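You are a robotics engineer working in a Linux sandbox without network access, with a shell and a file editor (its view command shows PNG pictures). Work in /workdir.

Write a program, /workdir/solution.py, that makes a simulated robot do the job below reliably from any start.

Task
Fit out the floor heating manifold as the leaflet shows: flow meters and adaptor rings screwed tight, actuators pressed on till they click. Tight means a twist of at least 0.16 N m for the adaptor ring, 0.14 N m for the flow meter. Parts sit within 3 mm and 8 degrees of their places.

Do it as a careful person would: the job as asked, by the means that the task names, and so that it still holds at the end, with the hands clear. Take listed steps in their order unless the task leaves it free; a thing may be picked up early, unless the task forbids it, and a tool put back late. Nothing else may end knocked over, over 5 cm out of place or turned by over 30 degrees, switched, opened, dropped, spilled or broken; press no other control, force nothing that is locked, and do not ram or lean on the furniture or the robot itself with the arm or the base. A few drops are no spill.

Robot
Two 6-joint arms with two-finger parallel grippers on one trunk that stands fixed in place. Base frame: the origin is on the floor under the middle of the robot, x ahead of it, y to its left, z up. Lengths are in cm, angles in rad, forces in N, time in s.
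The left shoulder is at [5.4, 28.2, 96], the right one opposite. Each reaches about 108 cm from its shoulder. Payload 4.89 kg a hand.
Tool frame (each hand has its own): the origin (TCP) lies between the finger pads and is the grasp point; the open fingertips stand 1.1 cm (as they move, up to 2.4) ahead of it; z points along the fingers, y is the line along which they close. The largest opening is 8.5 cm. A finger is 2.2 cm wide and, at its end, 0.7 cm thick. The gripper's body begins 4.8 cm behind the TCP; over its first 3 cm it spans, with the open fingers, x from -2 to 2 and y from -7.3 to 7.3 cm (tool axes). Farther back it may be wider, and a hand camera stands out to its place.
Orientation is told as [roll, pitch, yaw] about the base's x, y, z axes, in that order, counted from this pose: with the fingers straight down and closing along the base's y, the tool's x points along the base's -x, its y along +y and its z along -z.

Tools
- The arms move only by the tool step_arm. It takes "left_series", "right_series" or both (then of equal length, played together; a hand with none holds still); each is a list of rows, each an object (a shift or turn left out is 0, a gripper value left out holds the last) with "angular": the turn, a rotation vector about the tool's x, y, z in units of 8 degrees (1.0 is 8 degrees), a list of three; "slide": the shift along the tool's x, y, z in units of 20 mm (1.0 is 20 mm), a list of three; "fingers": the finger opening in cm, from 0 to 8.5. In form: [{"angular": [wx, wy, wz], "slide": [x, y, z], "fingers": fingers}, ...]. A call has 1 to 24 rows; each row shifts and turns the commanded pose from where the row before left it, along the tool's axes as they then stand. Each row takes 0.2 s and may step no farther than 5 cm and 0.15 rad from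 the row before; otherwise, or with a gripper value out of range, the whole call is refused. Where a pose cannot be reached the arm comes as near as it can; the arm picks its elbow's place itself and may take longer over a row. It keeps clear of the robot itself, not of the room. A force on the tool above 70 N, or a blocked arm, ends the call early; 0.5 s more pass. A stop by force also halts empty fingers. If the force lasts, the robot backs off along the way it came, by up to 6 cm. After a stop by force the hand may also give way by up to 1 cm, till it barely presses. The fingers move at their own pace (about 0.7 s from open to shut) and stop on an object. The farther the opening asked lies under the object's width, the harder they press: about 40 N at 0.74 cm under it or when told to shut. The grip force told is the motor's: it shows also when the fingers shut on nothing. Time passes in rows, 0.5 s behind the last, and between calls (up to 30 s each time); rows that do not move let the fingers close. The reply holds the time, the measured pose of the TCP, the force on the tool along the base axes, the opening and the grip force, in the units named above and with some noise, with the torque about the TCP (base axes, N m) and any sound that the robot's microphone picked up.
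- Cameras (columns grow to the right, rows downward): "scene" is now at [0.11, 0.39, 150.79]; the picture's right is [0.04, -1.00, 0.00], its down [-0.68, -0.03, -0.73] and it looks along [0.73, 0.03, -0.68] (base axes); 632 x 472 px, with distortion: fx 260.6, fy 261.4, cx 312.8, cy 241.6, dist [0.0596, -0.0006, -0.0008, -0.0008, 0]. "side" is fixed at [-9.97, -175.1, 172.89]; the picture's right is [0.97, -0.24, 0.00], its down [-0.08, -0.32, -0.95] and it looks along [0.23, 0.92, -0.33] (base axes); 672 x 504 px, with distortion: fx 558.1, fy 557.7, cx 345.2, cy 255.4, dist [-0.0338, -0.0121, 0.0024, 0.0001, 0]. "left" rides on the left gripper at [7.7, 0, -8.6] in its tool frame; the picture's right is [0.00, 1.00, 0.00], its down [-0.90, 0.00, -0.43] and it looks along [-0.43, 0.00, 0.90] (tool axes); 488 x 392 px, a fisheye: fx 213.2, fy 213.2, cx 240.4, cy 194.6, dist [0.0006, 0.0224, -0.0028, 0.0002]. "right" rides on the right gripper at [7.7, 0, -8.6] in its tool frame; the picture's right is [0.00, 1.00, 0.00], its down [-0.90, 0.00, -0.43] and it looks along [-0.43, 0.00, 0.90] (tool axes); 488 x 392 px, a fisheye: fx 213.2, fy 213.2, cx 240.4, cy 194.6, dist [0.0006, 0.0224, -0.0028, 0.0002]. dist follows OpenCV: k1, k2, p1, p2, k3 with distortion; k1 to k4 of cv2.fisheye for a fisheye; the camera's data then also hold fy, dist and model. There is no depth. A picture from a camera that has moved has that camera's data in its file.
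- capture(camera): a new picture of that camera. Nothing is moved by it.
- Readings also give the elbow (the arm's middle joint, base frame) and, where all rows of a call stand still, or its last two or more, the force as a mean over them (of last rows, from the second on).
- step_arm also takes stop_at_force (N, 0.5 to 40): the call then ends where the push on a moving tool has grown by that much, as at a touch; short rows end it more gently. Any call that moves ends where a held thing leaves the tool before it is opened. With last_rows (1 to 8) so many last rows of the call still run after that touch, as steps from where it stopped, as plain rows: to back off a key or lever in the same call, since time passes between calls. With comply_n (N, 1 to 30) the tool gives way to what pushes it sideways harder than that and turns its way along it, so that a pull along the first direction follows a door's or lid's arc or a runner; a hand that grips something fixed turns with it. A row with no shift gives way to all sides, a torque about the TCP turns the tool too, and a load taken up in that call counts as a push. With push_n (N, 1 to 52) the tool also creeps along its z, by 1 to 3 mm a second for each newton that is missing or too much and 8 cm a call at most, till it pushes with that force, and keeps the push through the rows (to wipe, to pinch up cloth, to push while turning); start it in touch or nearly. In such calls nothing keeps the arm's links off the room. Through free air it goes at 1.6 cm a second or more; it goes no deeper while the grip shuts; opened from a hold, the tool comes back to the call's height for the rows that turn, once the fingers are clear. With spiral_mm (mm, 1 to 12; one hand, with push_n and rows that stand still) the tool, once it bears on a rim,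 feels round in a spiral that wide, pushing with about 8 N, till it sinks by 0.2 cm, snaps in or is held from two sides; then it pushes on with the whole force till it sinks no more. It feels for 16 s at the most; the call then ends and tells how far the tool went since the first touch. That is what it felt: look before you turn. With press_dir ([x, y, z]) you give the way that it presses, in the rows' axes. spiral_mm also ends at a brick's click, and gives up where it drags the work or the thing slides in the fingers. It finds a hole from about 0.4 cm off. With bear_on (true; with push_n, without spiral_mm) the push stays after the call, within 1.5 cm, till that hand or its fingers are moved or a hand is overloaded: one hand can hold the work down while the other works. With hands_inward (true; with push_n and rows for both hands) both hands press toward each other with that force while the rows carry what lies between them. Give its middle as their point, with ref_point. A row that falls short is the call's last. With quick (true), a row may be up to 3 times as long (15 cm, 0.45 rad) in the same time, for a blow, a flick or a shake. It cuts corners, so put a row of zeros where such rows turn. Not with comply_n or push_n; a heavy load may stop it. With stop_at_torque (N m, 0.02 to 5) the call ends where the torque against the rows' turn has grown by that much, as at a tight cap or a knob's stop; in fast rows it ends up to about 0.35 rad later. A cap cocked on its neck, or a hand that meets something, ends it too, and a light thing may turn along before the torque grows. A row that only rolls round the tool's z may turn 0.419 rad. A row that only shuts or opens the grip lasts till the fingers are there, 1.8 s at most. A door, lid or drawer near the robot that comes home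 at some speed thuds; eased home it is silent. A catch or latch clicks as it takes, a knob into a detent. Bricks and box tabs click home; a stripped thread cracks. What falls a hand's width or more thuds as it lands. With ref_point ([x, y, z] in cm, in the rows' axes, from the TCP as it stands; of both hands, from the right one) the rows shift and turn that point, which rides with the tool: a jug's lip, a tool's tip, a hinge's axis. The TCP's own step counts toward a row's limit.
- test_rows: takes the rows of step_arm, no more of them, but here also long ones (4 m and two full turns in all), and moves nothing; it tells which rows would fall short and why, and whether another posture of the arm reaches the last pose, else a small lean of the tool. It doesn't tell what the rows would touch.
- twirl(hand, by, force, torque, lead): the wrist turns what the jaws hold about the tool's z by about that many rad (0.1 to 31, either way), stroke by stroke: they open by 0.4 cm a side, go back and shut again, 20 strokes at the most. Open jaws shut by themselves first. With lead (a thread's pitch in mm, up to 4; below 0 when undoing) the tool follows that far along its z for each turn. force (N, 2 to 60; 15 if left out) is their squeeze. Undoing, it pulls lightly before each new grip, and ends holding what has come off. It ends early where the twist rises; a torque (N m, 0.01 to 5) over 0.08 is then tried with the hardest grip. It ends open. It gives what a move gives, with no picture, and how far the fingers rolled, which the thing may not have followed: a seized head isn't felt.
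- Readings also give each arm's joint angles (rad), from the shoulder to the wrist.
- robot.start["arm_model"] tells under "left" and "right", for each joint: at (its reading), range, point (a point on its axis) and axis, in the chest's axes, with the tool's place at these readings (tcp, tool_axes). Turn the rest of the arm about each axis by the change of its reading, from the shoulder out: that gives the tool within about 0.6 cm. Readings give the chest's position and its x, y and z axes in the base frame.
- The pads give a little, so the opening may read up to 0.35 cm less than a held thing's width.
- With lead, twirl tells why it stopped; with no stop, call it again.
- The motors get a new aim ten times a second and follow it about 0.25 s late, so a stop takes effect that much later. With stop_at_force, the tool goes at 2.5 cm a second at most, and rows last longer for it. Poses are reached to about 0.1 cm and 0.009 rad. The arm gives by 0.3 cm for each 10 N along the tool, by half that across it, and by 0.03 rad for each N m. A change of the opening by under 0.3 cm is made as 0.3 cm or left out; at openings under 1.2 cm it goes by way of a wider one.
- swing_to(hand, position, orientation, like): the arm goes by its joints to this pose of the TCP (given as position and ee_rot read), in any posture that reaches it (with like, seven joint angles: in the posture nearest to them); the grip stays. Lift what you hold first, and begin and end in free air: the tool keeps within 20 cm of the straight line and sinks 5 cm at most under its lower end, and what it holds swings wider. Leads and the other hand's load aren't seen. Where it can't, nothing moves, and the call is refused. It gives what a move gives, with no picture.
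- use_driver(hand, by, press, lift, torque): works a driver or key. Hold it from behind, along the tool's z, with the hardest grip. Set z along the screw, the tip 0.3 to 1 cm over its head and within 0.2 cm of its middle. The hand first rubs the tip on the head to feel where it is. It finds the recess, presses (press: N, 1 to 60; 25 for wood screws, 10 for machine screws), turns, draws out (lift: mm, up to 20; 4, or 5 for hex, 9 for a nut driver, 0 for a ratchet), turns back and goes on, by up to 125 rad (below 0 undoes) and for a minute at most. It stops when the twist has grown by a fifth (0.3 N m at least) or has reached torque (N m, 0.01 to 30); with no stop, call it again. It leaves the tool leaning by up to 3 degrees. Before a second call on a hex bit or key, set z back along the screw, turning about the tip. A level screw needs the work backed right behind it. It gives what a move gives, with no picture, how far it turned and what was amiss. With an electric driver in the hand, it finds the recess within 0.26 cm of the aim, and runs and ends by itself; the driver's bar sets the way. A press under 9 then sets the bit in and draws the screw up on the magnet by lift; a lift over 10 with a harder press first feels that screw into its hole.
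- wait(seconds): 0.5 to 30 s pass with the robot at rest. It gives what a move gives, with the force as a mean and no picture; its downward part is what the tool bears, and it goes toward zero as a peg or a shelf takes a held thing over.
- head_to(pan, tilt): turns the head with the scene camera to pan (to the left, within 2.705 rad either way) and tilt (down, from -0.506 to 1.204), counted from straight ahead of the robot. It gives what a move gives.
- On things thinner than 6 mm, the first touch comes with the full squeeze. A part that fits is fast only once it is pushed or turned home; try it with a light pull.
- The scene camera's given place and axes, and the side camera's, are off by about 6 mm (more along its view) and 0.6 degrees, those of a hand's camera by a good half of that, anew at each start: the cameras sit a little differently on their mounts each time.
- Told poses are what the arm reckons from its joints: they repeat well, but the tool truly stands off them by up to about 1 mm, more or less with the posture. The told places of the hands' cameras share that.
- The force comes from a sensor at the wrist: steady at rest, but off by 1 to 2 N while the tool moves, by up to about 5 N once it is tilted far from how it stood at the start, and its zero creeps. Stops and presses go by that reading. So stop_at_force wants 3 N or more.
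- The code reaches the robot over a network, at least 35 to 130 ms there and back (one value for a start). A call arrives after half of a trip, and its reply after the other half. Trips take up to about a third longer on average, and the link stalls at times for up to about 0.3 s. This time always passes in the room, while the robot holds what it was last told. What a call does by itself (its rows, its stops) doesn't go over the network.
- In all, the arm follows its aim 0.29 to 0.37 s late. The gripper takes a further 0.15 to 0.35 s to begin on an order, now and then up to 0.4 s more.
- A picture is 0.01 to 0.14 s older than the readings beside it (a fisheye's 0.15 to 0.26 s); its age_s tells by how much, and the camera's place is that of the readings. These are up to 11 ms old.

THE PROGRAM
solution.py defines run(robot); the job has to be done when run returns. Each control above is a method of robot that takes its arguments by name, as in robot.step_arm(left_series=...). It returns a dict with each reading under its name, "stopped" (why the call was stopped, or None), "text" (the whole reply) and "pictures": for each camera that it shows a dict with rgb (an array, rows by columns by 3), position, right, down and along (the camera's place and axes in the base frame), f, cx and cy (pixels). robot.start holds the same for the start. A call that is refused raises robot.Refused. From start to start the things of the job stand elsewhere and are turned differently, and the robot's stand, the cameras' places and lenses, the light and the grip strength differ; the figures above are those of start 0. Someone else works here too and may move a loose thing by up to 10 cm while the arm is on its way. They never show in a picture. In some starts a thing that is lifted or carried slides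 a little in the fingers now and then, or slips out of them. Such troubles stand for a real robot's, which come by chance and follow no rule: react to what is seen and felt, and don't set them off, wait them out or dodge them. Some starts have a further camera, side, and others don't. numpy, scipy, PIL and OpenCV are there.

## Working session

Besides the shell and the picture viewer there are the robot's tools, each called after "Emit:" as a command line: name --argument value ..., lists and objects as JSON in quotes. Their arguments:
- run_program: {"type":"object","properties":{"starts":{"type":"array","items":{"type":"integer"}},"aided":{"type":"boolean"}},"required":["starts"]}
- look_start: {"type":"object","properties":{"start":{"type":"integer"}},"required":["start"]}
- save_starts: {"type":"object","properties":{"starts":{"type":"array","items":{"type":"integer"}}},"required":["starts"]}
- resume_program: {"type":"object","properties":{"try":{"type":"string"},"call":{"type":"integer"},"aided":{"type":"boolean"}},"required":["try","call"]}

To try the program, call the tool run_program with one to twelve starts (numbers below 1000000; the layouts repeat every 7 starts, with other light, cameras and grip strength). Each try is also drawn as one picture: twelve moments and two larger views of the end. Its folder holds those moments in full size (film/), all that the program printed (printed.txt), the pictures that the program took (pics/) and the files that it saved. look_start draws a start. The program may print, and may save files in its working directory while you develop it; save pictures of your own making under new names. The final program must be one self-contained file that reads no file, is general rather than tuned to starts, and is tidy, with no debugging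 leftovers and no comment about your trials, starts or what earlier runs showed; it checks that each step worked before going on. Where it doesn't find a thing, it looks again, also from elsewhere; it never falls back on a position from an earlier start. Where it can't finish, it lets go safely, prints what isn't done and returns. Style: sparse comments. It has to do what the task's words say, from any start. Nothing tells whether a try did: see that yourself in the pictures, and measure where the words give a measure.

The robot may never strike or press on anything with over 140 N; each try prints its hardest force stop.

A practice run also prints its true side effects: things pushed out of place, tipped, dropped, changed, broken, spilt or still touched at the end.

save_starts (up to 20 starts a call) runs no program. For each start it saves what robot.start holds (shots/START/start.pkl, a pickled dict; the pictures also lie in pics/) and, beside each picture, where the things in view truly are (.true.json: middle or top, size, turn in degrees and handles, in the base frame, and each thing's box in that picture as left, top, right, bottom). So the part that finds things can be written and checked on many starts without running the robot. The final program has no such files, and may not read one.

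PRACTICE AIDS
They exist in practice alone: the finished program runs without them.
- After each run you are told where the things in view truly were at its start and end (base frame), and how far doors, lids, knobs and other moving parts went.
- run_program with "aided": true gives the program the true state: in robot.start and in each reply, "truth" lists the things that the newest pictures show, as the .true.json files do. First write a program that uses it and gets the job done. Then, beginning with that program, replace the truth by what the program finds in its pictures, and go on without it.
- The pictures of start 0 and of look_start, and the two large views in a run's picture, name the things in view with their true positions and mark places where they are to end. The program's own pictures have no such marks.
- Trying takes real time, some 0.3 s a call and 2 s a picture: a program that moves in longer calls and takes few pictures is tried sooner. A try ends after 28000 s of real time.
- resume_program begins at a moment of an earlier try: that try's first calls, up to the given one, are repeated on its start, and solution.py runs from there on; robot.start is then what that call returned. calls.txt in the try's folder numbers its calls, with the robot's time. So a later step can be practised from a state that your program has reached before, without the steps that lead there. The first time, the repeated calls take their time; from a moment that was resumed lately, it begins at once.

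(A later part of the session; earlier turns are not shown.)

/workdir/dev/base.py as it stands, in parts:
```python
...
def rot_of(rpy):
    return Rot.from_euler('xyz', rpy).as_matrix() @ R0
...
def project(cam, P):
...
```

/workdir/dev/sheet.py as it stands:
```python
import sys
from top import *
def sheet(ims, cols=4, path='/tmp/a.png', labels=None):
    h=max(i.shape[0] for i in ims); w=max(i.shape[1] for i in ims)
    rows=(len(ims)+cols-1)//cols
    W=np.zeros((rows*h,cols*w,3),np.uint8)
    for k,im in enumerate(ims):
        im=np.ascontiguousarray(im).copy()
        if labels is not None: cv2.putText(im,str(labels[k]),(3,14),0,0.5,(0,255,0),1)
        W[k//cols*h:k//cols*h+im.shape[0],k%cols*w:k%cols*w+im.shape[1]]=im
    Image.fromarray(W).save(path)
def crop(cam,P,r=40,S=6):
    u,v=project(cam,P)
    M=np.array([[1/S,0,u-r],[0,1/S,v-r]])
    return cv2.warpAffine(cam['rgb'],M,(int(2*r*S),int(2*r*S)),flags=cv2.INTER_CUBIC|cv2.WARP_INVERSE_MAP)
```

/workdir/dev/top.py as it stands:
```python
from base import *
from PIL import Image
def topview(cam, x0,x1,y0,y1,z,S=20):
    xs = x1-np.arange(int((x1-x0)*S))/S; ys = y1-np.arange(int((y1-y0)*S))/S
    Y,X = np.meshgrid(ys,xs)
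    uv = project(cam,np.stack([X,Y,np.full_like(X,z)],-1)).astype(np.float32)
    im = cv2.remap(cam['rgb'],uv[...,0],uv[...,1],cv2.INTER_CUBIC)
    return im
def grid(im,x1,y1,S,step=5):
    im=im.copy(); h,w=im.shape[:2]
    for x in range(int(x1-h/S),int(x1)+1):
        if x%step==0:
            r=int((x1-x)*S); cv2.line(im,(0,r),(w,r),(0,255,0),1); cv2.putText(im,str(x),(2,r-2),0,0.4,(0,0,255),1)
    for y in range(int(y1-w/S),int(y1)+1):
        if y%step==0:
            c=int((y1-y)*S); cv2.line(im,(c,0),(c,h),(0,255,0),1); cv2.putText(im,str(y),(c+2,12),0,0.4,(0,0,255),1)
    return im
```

View /tmp/a.png

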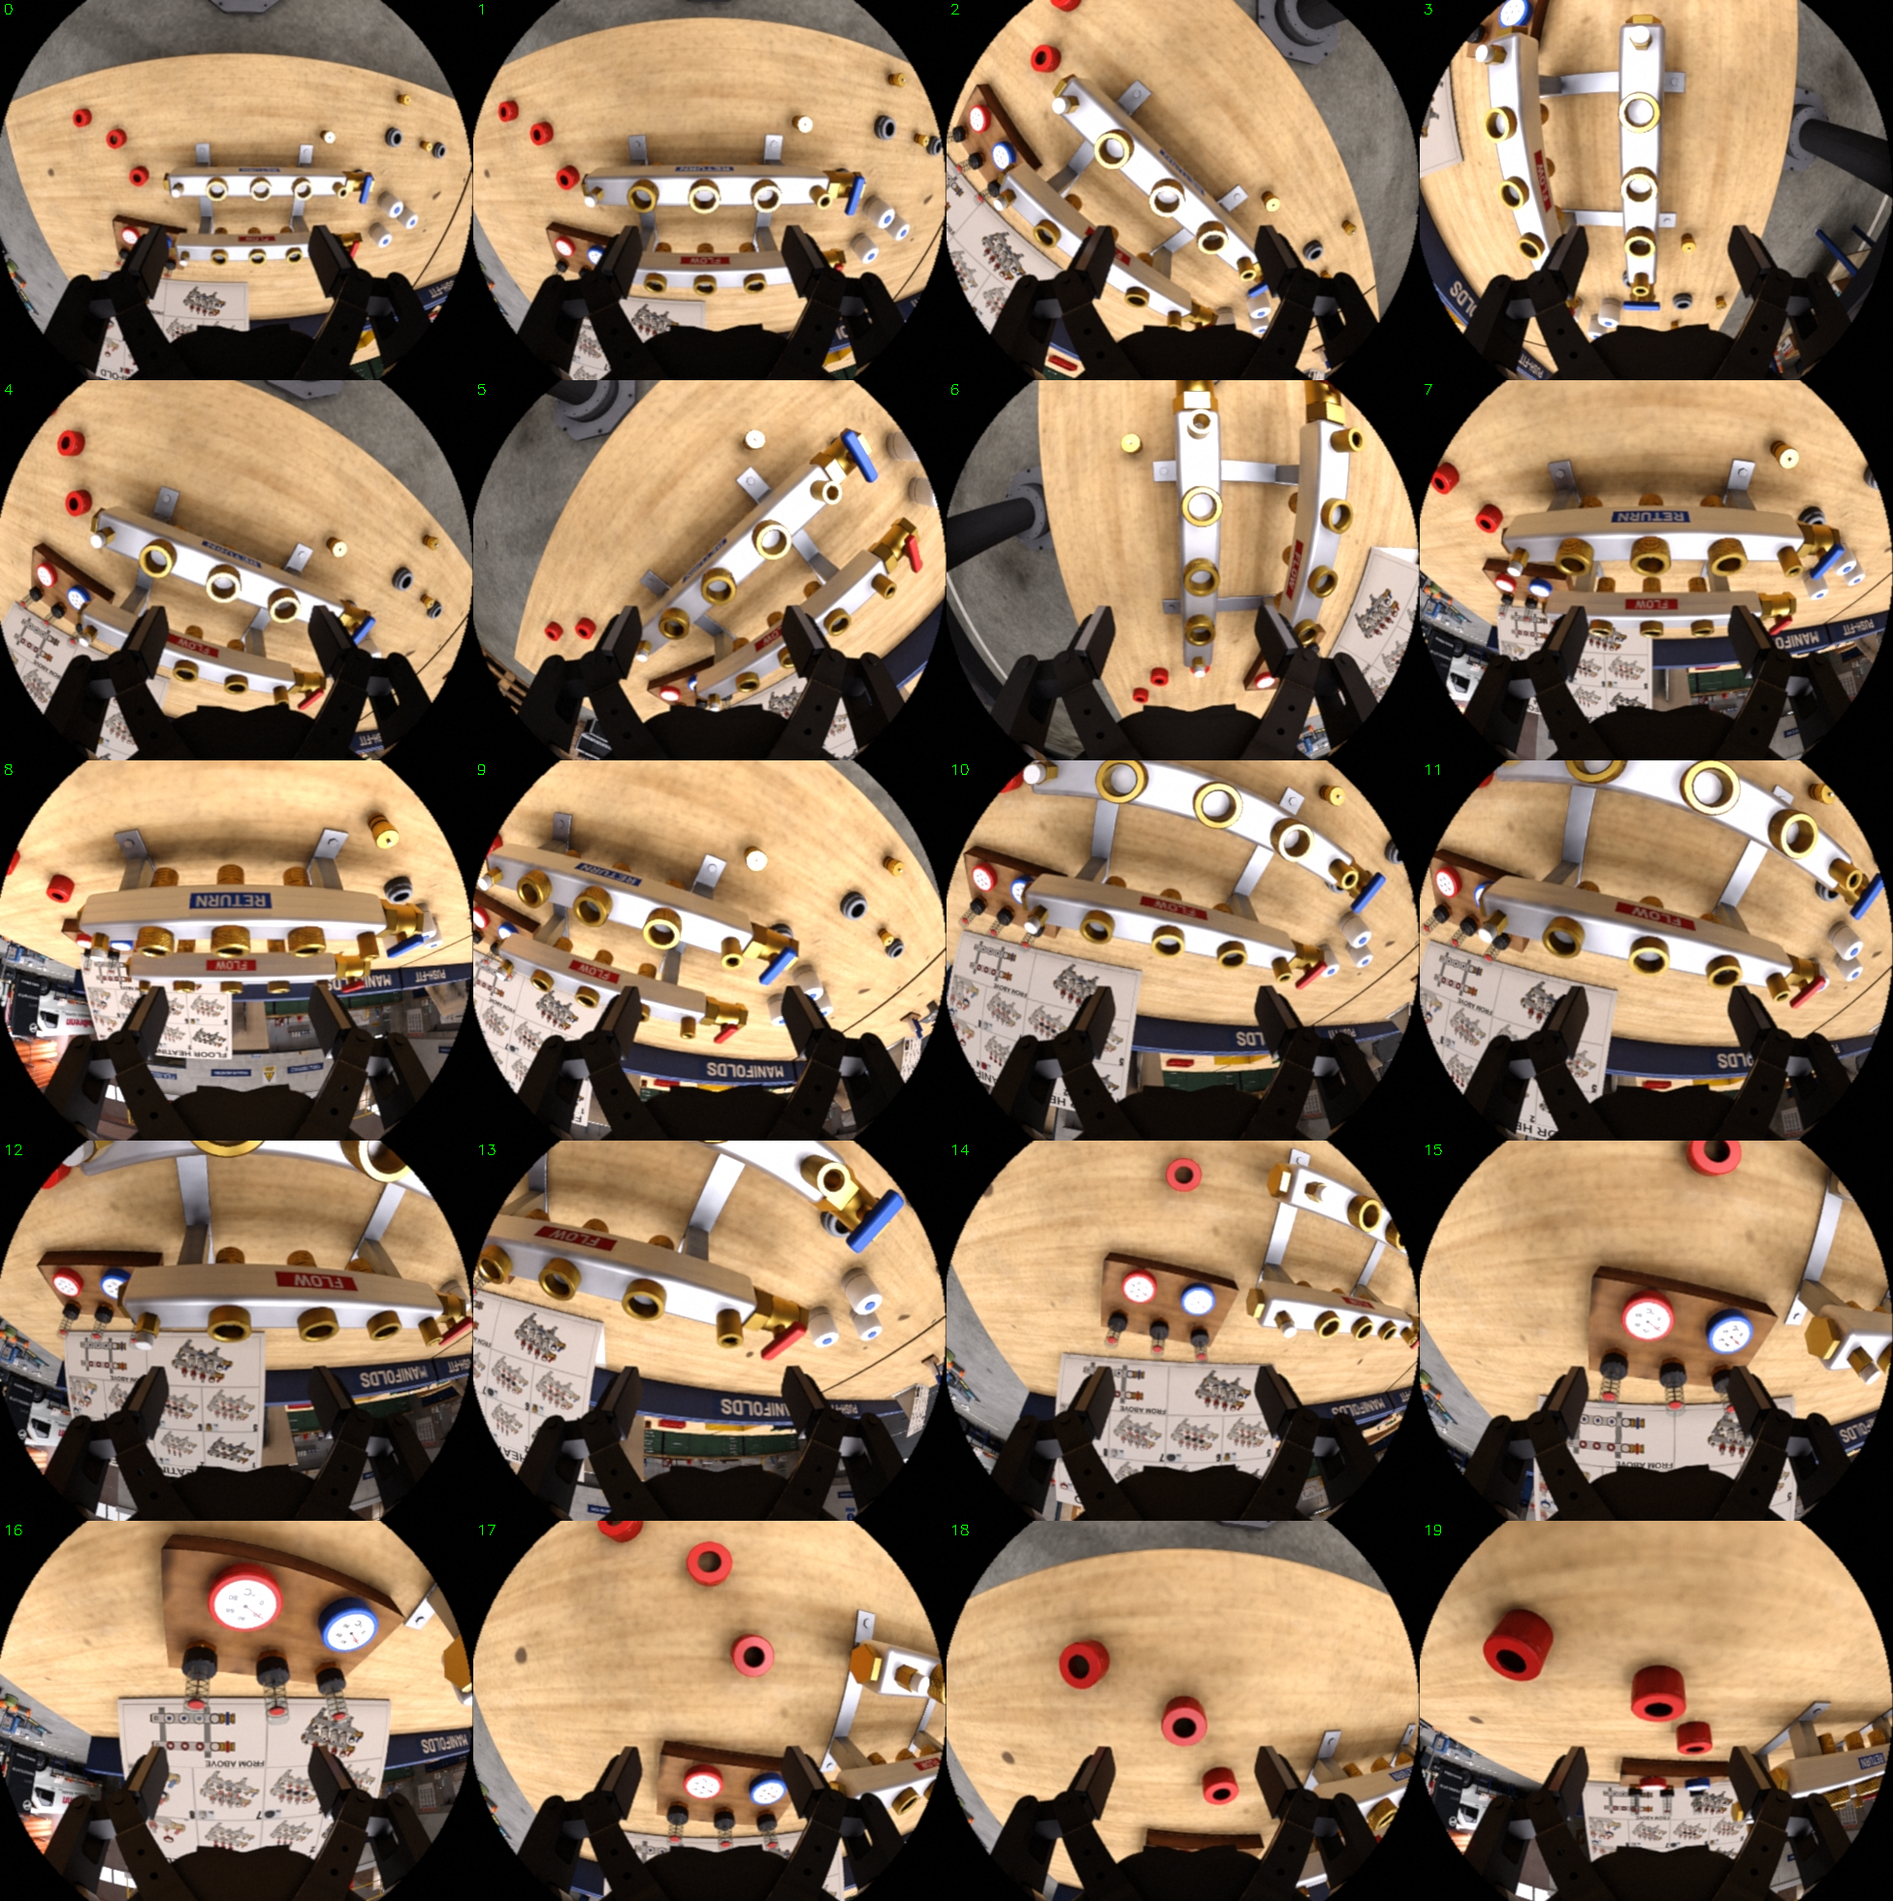

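View /tmp/b.png

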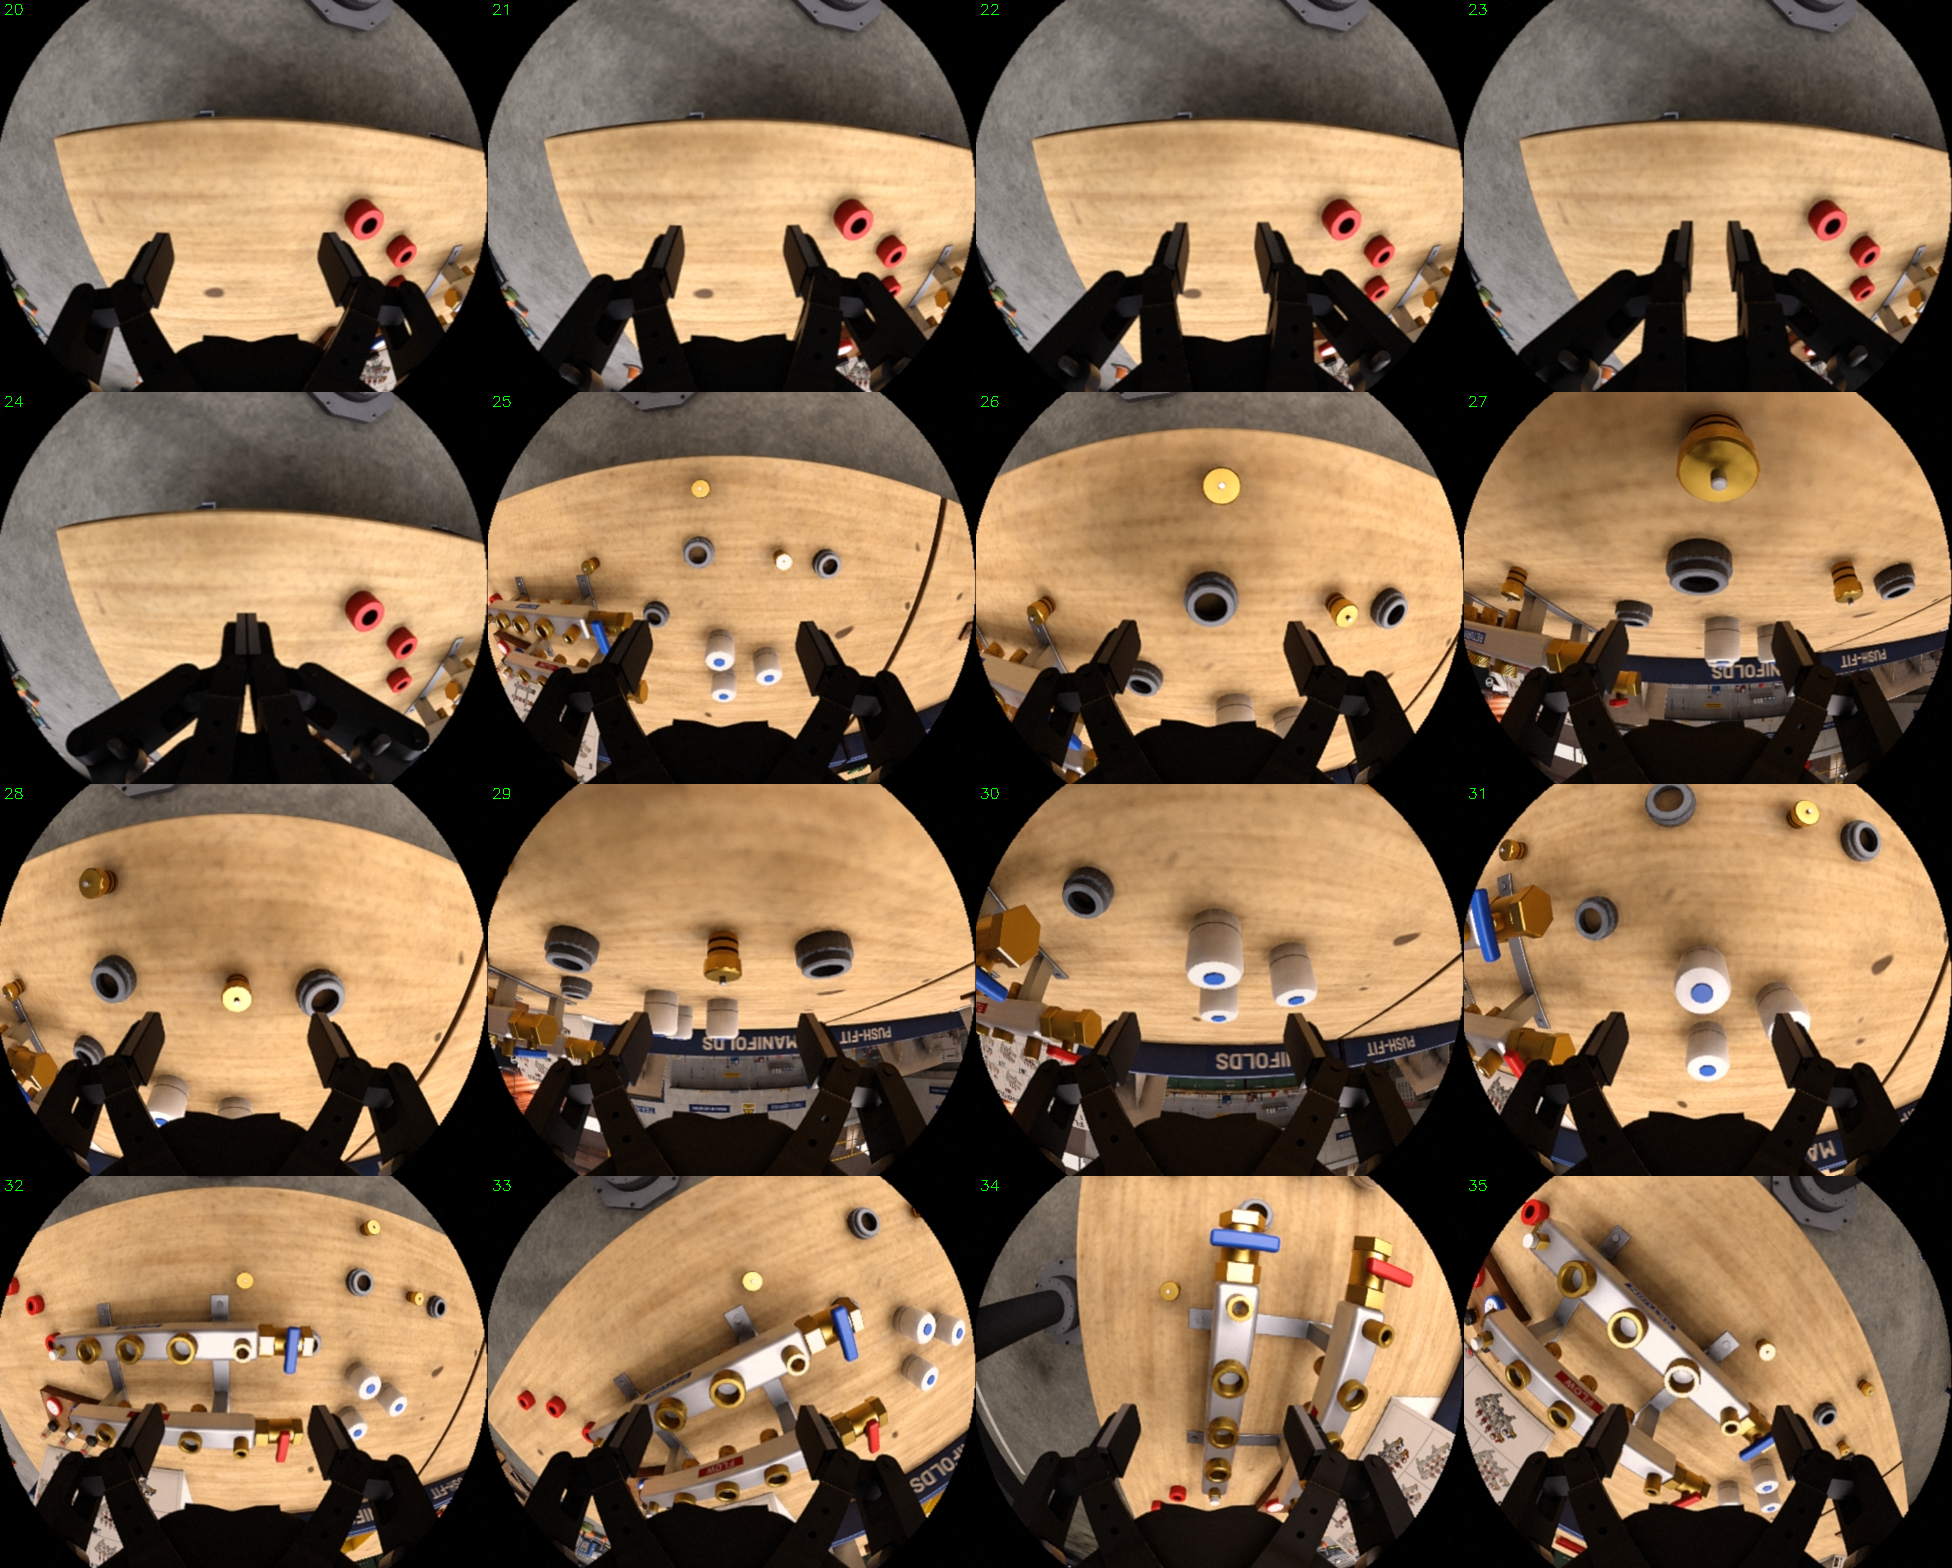

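```bash
cd /workdir/dev; python3 -c "
from sheet import *
L=pickle.load(open('../runs/003_start0/log.pkl','rb'))
it=[(16,[97.7,-29.7,79],45),(16,[92.7,-26.7,77.5],45),(19,[73.1,-26.3,75],45),(18,[73.1,-26.3,75],45),
(27,[72,26.7,75],45),(26,[72,26.7,75],45),(29,[72.6,37,75.5],45),(27,[64.1,27.3,75.5],65),
(30,[86.3,29.2,76.6],50),(8,[78,-1,83],45),(3,[78,-7,83.5],45),(13,[90,11,85],45)]
sheet([crop(L[i],P,r,240/r) for i,P,r in it],4)
for side in ('right','left'):
    C=[c for c in L if c['side']==side]
    A=np.vstack([np.hstack([c['R'],np.eye(3)]) for c in C]); b=np.hstack([c['position']-c['p'] for c in C])
    x=np.linalg.lstsq(A,b,rcond=None)[0]; print(x,np.std(A@x-b))
"
```

```text
[ 7.68550402 -0.01504005 -8.62012305 -0.04242371  0.08562922  0.0564348 ] 0.014204319718356603
[ 7.69341129e+00  6.98914905e-03 -8.61359747e+00  7.67310021e-02
 -4.52662711e-02  2.63297836e-02] 0.0127534717860025
```

View /tmp/a.png

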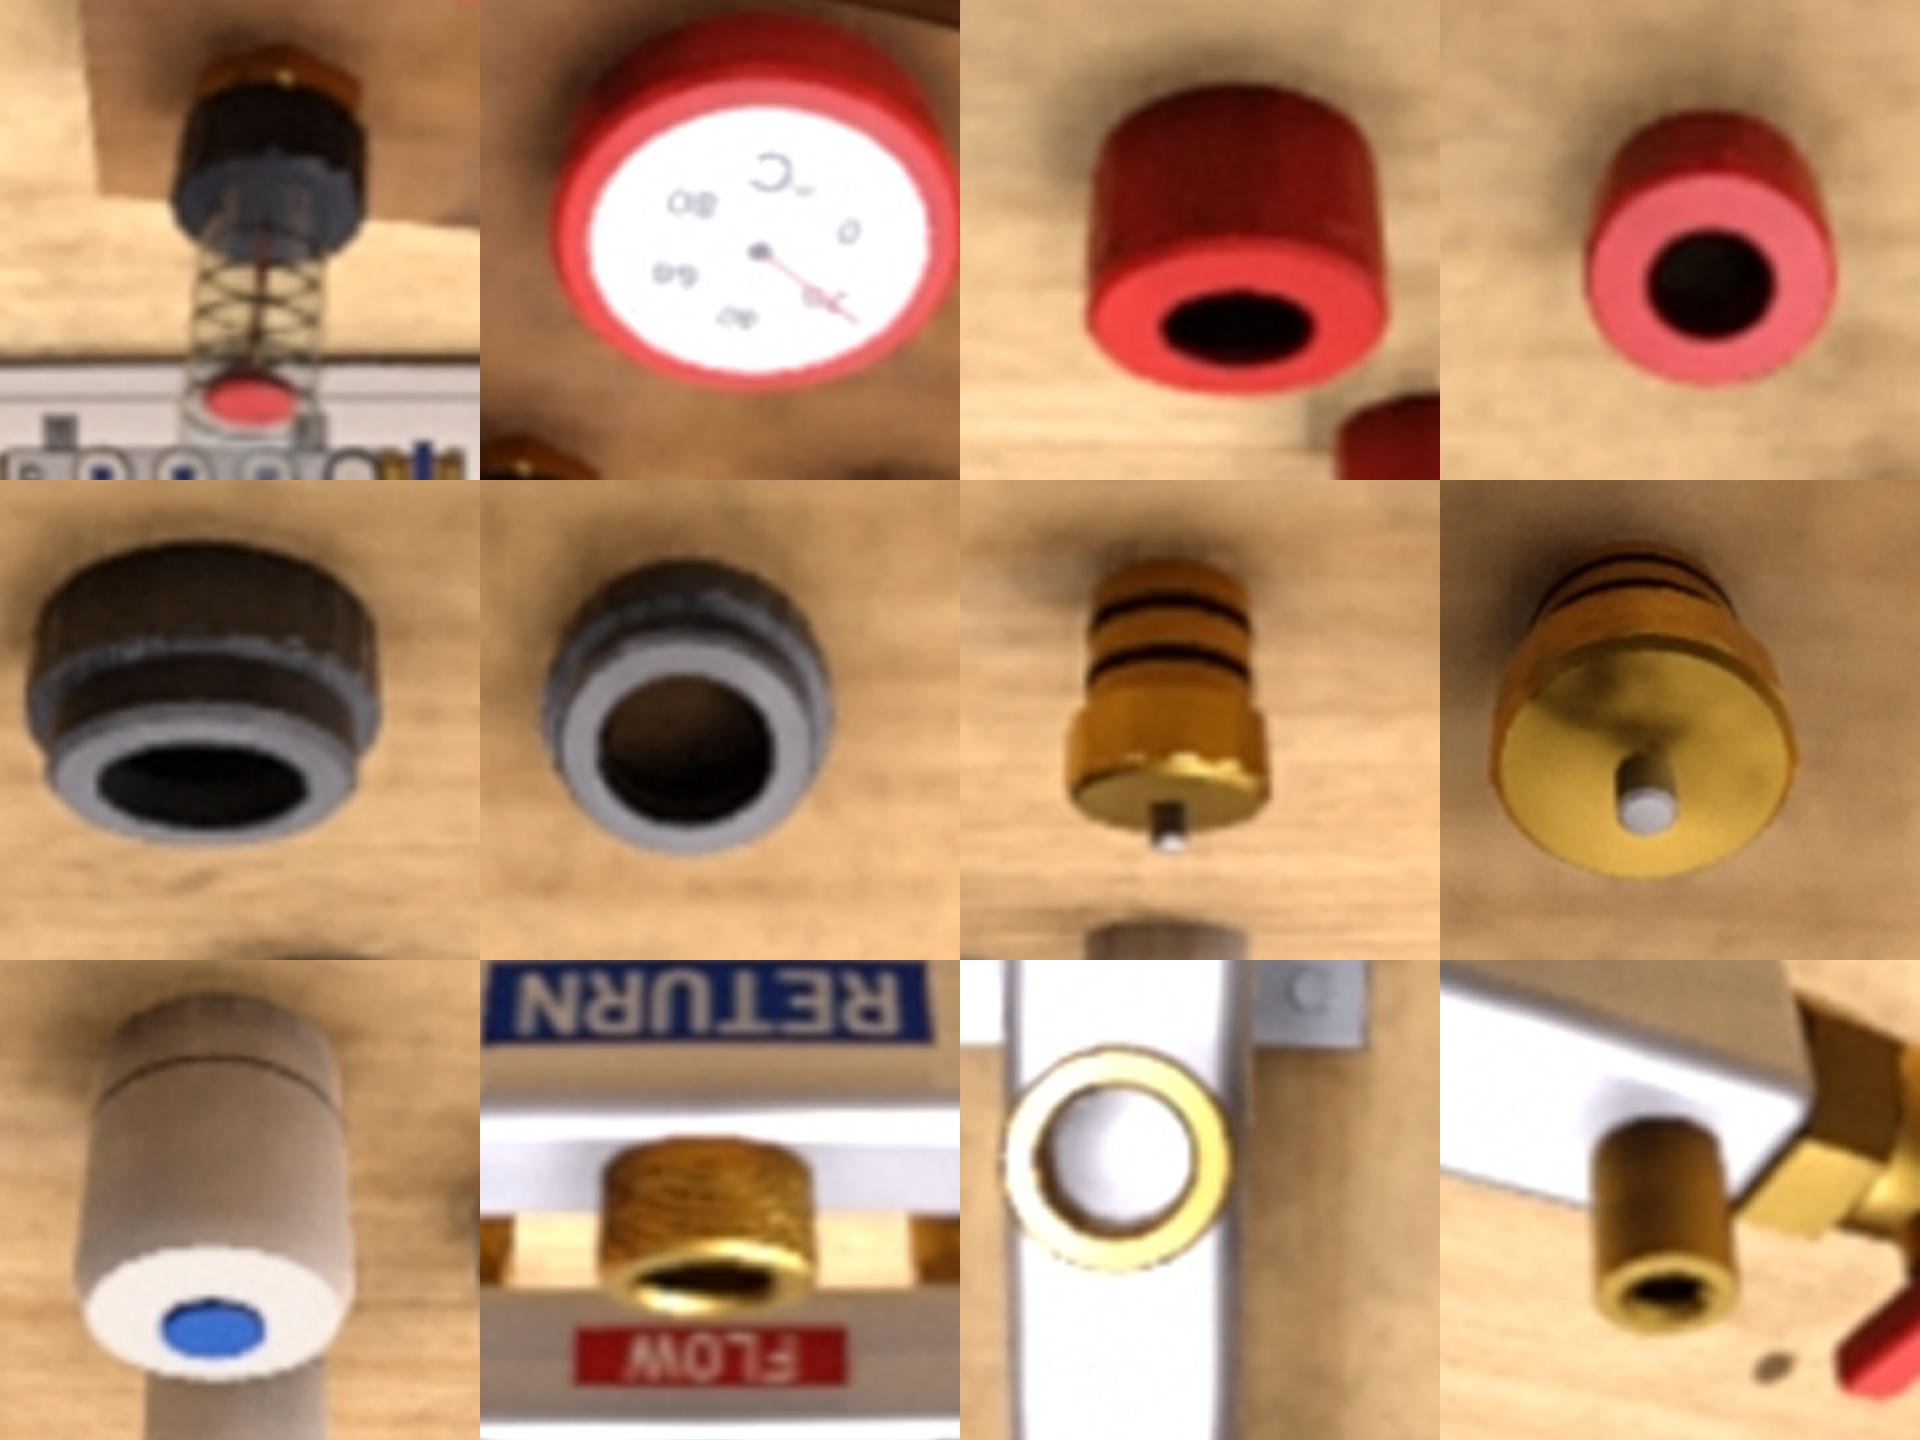

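```bash
cd /workdir/dev; cat > geo0.py <<'EOF'
from sheet import *
from scipy.optimize import least_squares
L=pickle.load(open('../runs/003_start0/log.pkl','rb'))
def corr(c,d):
    M=np.array([c['right'],c['down'],c['along']]).T
    M2=M@Rot.from_rotvec(d[3:6]).as_matrix()
    o=dict(c); o.update(position=c['position']+M@d[:3],right=M2[:,0],down=M2[:,1],along=M2[:,2])
    if len(d)>6: o.update(f=c['f']+d[6],fy=c['fy']+d[6],cx=c['cx']+d[7],cy=c['cy']+d[8])
    return o
def samp(im,uv):
    sh=uv.shape[:-1]; uv=uv.reshape(-1,1,2).astype(np.float32)
    out=[cv2.remap(im,uv[i:i+30000],None,cv2.INTER_LINEAR,borderMode=cv2.BORDER_REPLICATE) for i in range(0,len(uv),30000)]
    return np.concatenate(out).reshape(*sh,-1)
for c in L:
    c['im']=cv2.GaussianBlur(c['rgb'].astype(np.float32),(0,0),0.6)
m=cv2.dilate((np.max([L[i]['rgb'].max(2) for i in range(21)],0)<120).astype(np.uint8),np.ones((7,7),np.uint8))
m2=cv2.dilate((np.max([L[i]['rgb'].max(2) for i in range(25,36)],0)<120).astype(np.uint8),np.ones((7,7),np.uint8))
for c in L: c['mask']=m if c['side']=='right' else m2
A=np.linspace(0,2*np.pi,40,endpoint=False); U=np.stack([np.cos(A),np.sin(A),0*A],1); TT=np.stack([-np.sin(A),np.cos(A),0*A],1)
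# g: x,y,yaw,sep,pitch,pock, zr,zf,zpr,zpf, ro_r,ri_r,ro_f,ri_f,ro_p,ri_p
g0=np.array([78.1,-1.1,0,12,6,12,83.6,84.8,84,85.4,1.5,1.0,1.35,0.95,0.75,0.4])
def feats(g):
    out=[]
    Rz=Rot.from_euler('z',g[2]).as_matrix(); o=np.array([g[0],g[1],0])
    for b in (0,1):
        for k in (-1,0,1): out.append((o+Rz@[b*g[3],k*g[4],g[6+b]],g[10+2*b],g[11+2*b]))
        out.append((o+Rz@[b*g[3],g[5],g[8+b]],g[14],g[15]))
    return out
def pts(f): return np.vstack([f[0]+f[1]*U,f[0]+f[2]*U])
def nrm(c,P):
    uv=project(c,P); t=project(c,P+0.01*np.vstack([TT,TT]))-uv; t/=np.linalg.norm(t,axis=1)[:,None]
    return uv,np.stack([t[:,1],-t[:,0]],1)
def ok(c,uv):
    return (samp(c['mask'],uv)[:,0]==0)&(uv[:,0]>4)&(uv[:,0]<483)&(uv[:,1]>4)&(uv[:,1]<387)
views=list(range(0,14))+list(range(32,36))
def search(c,f,w):
    uv,n=nrm(c,pts(f))
    d=f[0]-c['position']; 
    if ok(c,uv).mean()<0.95 or -d[2]/np.linalg.norm(d)<0.55: return None
    s=np.arange(-w,w+.1,0.5); D=np.stack(np.meshgrid(s,s),-1).reshape(-1,1,2)
    gr=np.linalg.norm(samp(c['im'],uv+D+.7*n)-samp(c['im'],uv+D-.7*n),axis=-1)
    sc=np.sqrt(gr).mean(1)
    return project(c,f[0])+D[sc.argmax(),0]
x=np.r_[g0,np.zeros(12)]
dl=lambda x,c: x[16:22] if c['side']=='right' else x[22:28]
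for w in (9,3):
    obs=[]
    for i in views:
        for k,f in enumerate(feats(x)):
            q=search(corr(L[i],dl(x,L[i])),f,w)
            if q is not None: obs.append((i,k,q))
    def res(x):
        F=feats(x); C={i:corr(L[i],dl(x,L[i])) for i in views}
        return np.r_[np.concatenate([project(C[i],F[k][0])-q for i,k,q in obs]),(x[10:16]-g0[10:16])*100]
    r=least_squares(res,x,loss='cauchy',f_scale=0.7); x=r.x
    print(len(obs),np.round(x,3),np.median(abs(r.fun)))
for w in (2.5,1.5,1.5):
    obs=[]
    for i in views:
        c=corr(L[i],dl(x,L[i]))
        for k,f in enumerate(feats(x)):
            d=f[0]-c['position']
            if -d[2]/np.linalg.norm(d)<0.55: continue
            uv,n=nrm(c,pts(f)); s=np.arange(-w,w+.01,0.125)
            q=uv[:,None]+s[:,None]*n[:,None]
            gr=np.linalg.norm(samp(c['im'],q+.5*n[:,None])-samp(c['im'],q-.5*n[:,None]),axis=-1)
            j=gr.argmax(1); good=ok(c,uv)&(j>0)&(j<len(s)-1)&(gr.max(1)>12)
            obs.append((i,k,good,q[np.arange(len(q)),j],n))
    def res(x):
        F=[pts(f) for f in feats(x)]; C={i:corr(L[i],dl(x,L[i])) for i in views}
        return np.concatenate([((project(C[i],F[k])-q)*n).sum(1)[g] for i,k,g,q,n in obs])
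    r=least_squares(res,x,loss='cauchy',f_scale=0.5); x=r.x
    print(len(r.fun),np.round(x,3),np.median(abs(r.fun)))
np.save('x0.npy',x)
ims=[]
for i,k in [(1,1),(3,0),(3,1),(5,2),(6,1),(7,1),(9,2),(9,3),(10,5),(11,1),(11,5),(13,6),(13,7),(32,2),(33,2),(34,2),(34,3),(35,1),(0,5),(14,4)]:
    c=corr(L[i],dl(x,L[i])); f=feats(x)[k]; im=crop(c,f[0],30,5); o=project(c,f[0])
    for p in project(c,pts(f)): cv2.circle(im,tuple(np.round((p-o+30)*5).astype(int)),1,(0,0,255),-1)
    ims.append(im)
sheet(ims,5)
EOF
python3 geo0.py
python3 -c "
from base import *
for i in range(14):
    s=pickle.load(open(f'../shots/{i}/start.pkl','rb'))
    for a in ('left','right'):
        c=s['pictures'][a];R=rot_of(s[a+'_ee_rot']);print(np.round(R.T@(c['position']-s[a+'_position']),2),np.round(c['along']@R,3),c['cx'],c['cy'],end=' ')
    print()
" | head -5
```

```text
88 [ 7.9073e+01 -1.4810e+00  3.0000e-03  1.1121e+01  5.8970e+00  1.2099e+01
  8.3902e+01  8.5808e+01  8.4509e+01  8.6778e+01  1.5000e+00  1.0000e+00
  1.3500e+00  9.5000e-01  7.5000e-01  4.0000e-01 -2.4200e-01  3.3700e-01
  3.0000e-03  8.0000e-03 -2.0000e-03  1.0000e-03  6.1200e-01  1.0440e+00
 -3.4000e-01  4.1000e-02 -3.0000e-02 -5.0000e-03] 0.7023996303444591
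86 [ 7.9293e+01 -1.5070e+00  1.0000e-03  1.0844e+01  5.8600e+00  1.1914e+01
  8.4040e+01  8.5962e+01  8.4928e+01  8.7119e+01  1.5000e+00  1.0000e+00
  1.3500e+00  9.5000e-01  7.5000e-01  4.0000e-01 -3.4300e-01  4.1700e-01
 -5.4000e-02  9.0000e-03  2.0000e-03  6.0000e-03  8.9000e-01  1.0100e+00
 -3.4000e-01  3.2000e-02 -4.4000e-02 -1.7000e-02] 0.5299946253883974
5391 [ 7.9334e+01 -1.5090e+00  1.0000e-03  1.0852e+01  5.8780e+00  1.1857e+01
  8.3893e+01  8.5814e+01  8.4854e+01  8.6899e+01  1.4890e+00  1.0320e+00
  1.3430e+00  9.7000e-01  7.0600e-01  4.3000e-01 -2.9900e-01  2.8400e-01
  7.7000e-02  6.0000e-03 -1.0000e-03  6.0000e-03  1.0370e+00  8.8400e-01
 -1.6600e-01  2.9000e-02 -4.9000e-02 -1.8000e-02] 0.8887558324181957
4458 [ 7.9354e+01 -1.5100e+00  1.0000e-03  1.0860e+01  5.8890e+00  1.1855e+01
  8.3807e+01  8.5729e+01  8.4757e+01  8.6762e+01  1.4970e+00  1.0320e+00
  1.3550e+00  9.6900e-01  7.1400e-01  4.3700e-01 -3.0400e-01  2.3800e-01
  1.4000e-01  6.0000e-03 -1.0000e-03  6.0000e-03  1.1230e+00  8.1100e-01
 -6.8000e-02  2.7000e-02 -5.3000e-02 -2.0000e-02] 0.5721628244155046
4480 [ 7.9373e+01 -1.5120e+00  2.0000e-03  1.0884e+01  5.9090e+00  1.1861e+01
  8.3706e+01  8.5600e+01  8.4632e+01  8.6612e+01  1.5060e+00  1.0350e+00
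  1.3630e+00  9.7100e-01  7.2400e-01  4.4100e-01 -3.0800e-01  1.6700e-01
  2.1200e-01  5.0000e-03 -1.0000e-03  5.0000e-03  1.1460e+00  7.3400e-01
  1.5000e-02  2.6000e-02 -5.4000e-02 -2.1000e-02] 0.562937226601614
[ 7.62 -0.07 -8.65] [-0.43  -0.001  0.903] 240.4 194.6 [ 7.76  0.08 -8.66] [-0.432 -0.001  0.902] 240.4 194.6 
[ 7.78  0.01 -8.64] [-0.429 -0.001  0.904] 240.4 194.6 [ 7.59 -0.06 -8.71] [-0.43  -0.002  0.903] 240.4 194.6 
[ 7.67  0.06 -8.63] [-0.431  0.001  0.902] 240.4 194.6 [ 7.81 -0.02 -8.67] [-0.432  0.     0.902] 240.4 194.6 
[ 7.78 -0.01 -8.64] [-0.432 -0.     0.902] 240.4 194.6 [ 7.59 -0.06 -8.68] [-0.431 -0.001  0.903] 240.4 194.6 
[ 7.71 -0.11 -8.66] [-0.43  -0.001  0.903] 240.4 194.6 [ 7.62  0.08 -8.69] [-0.43  -0.001  0.903] 240.4 194.6 
```

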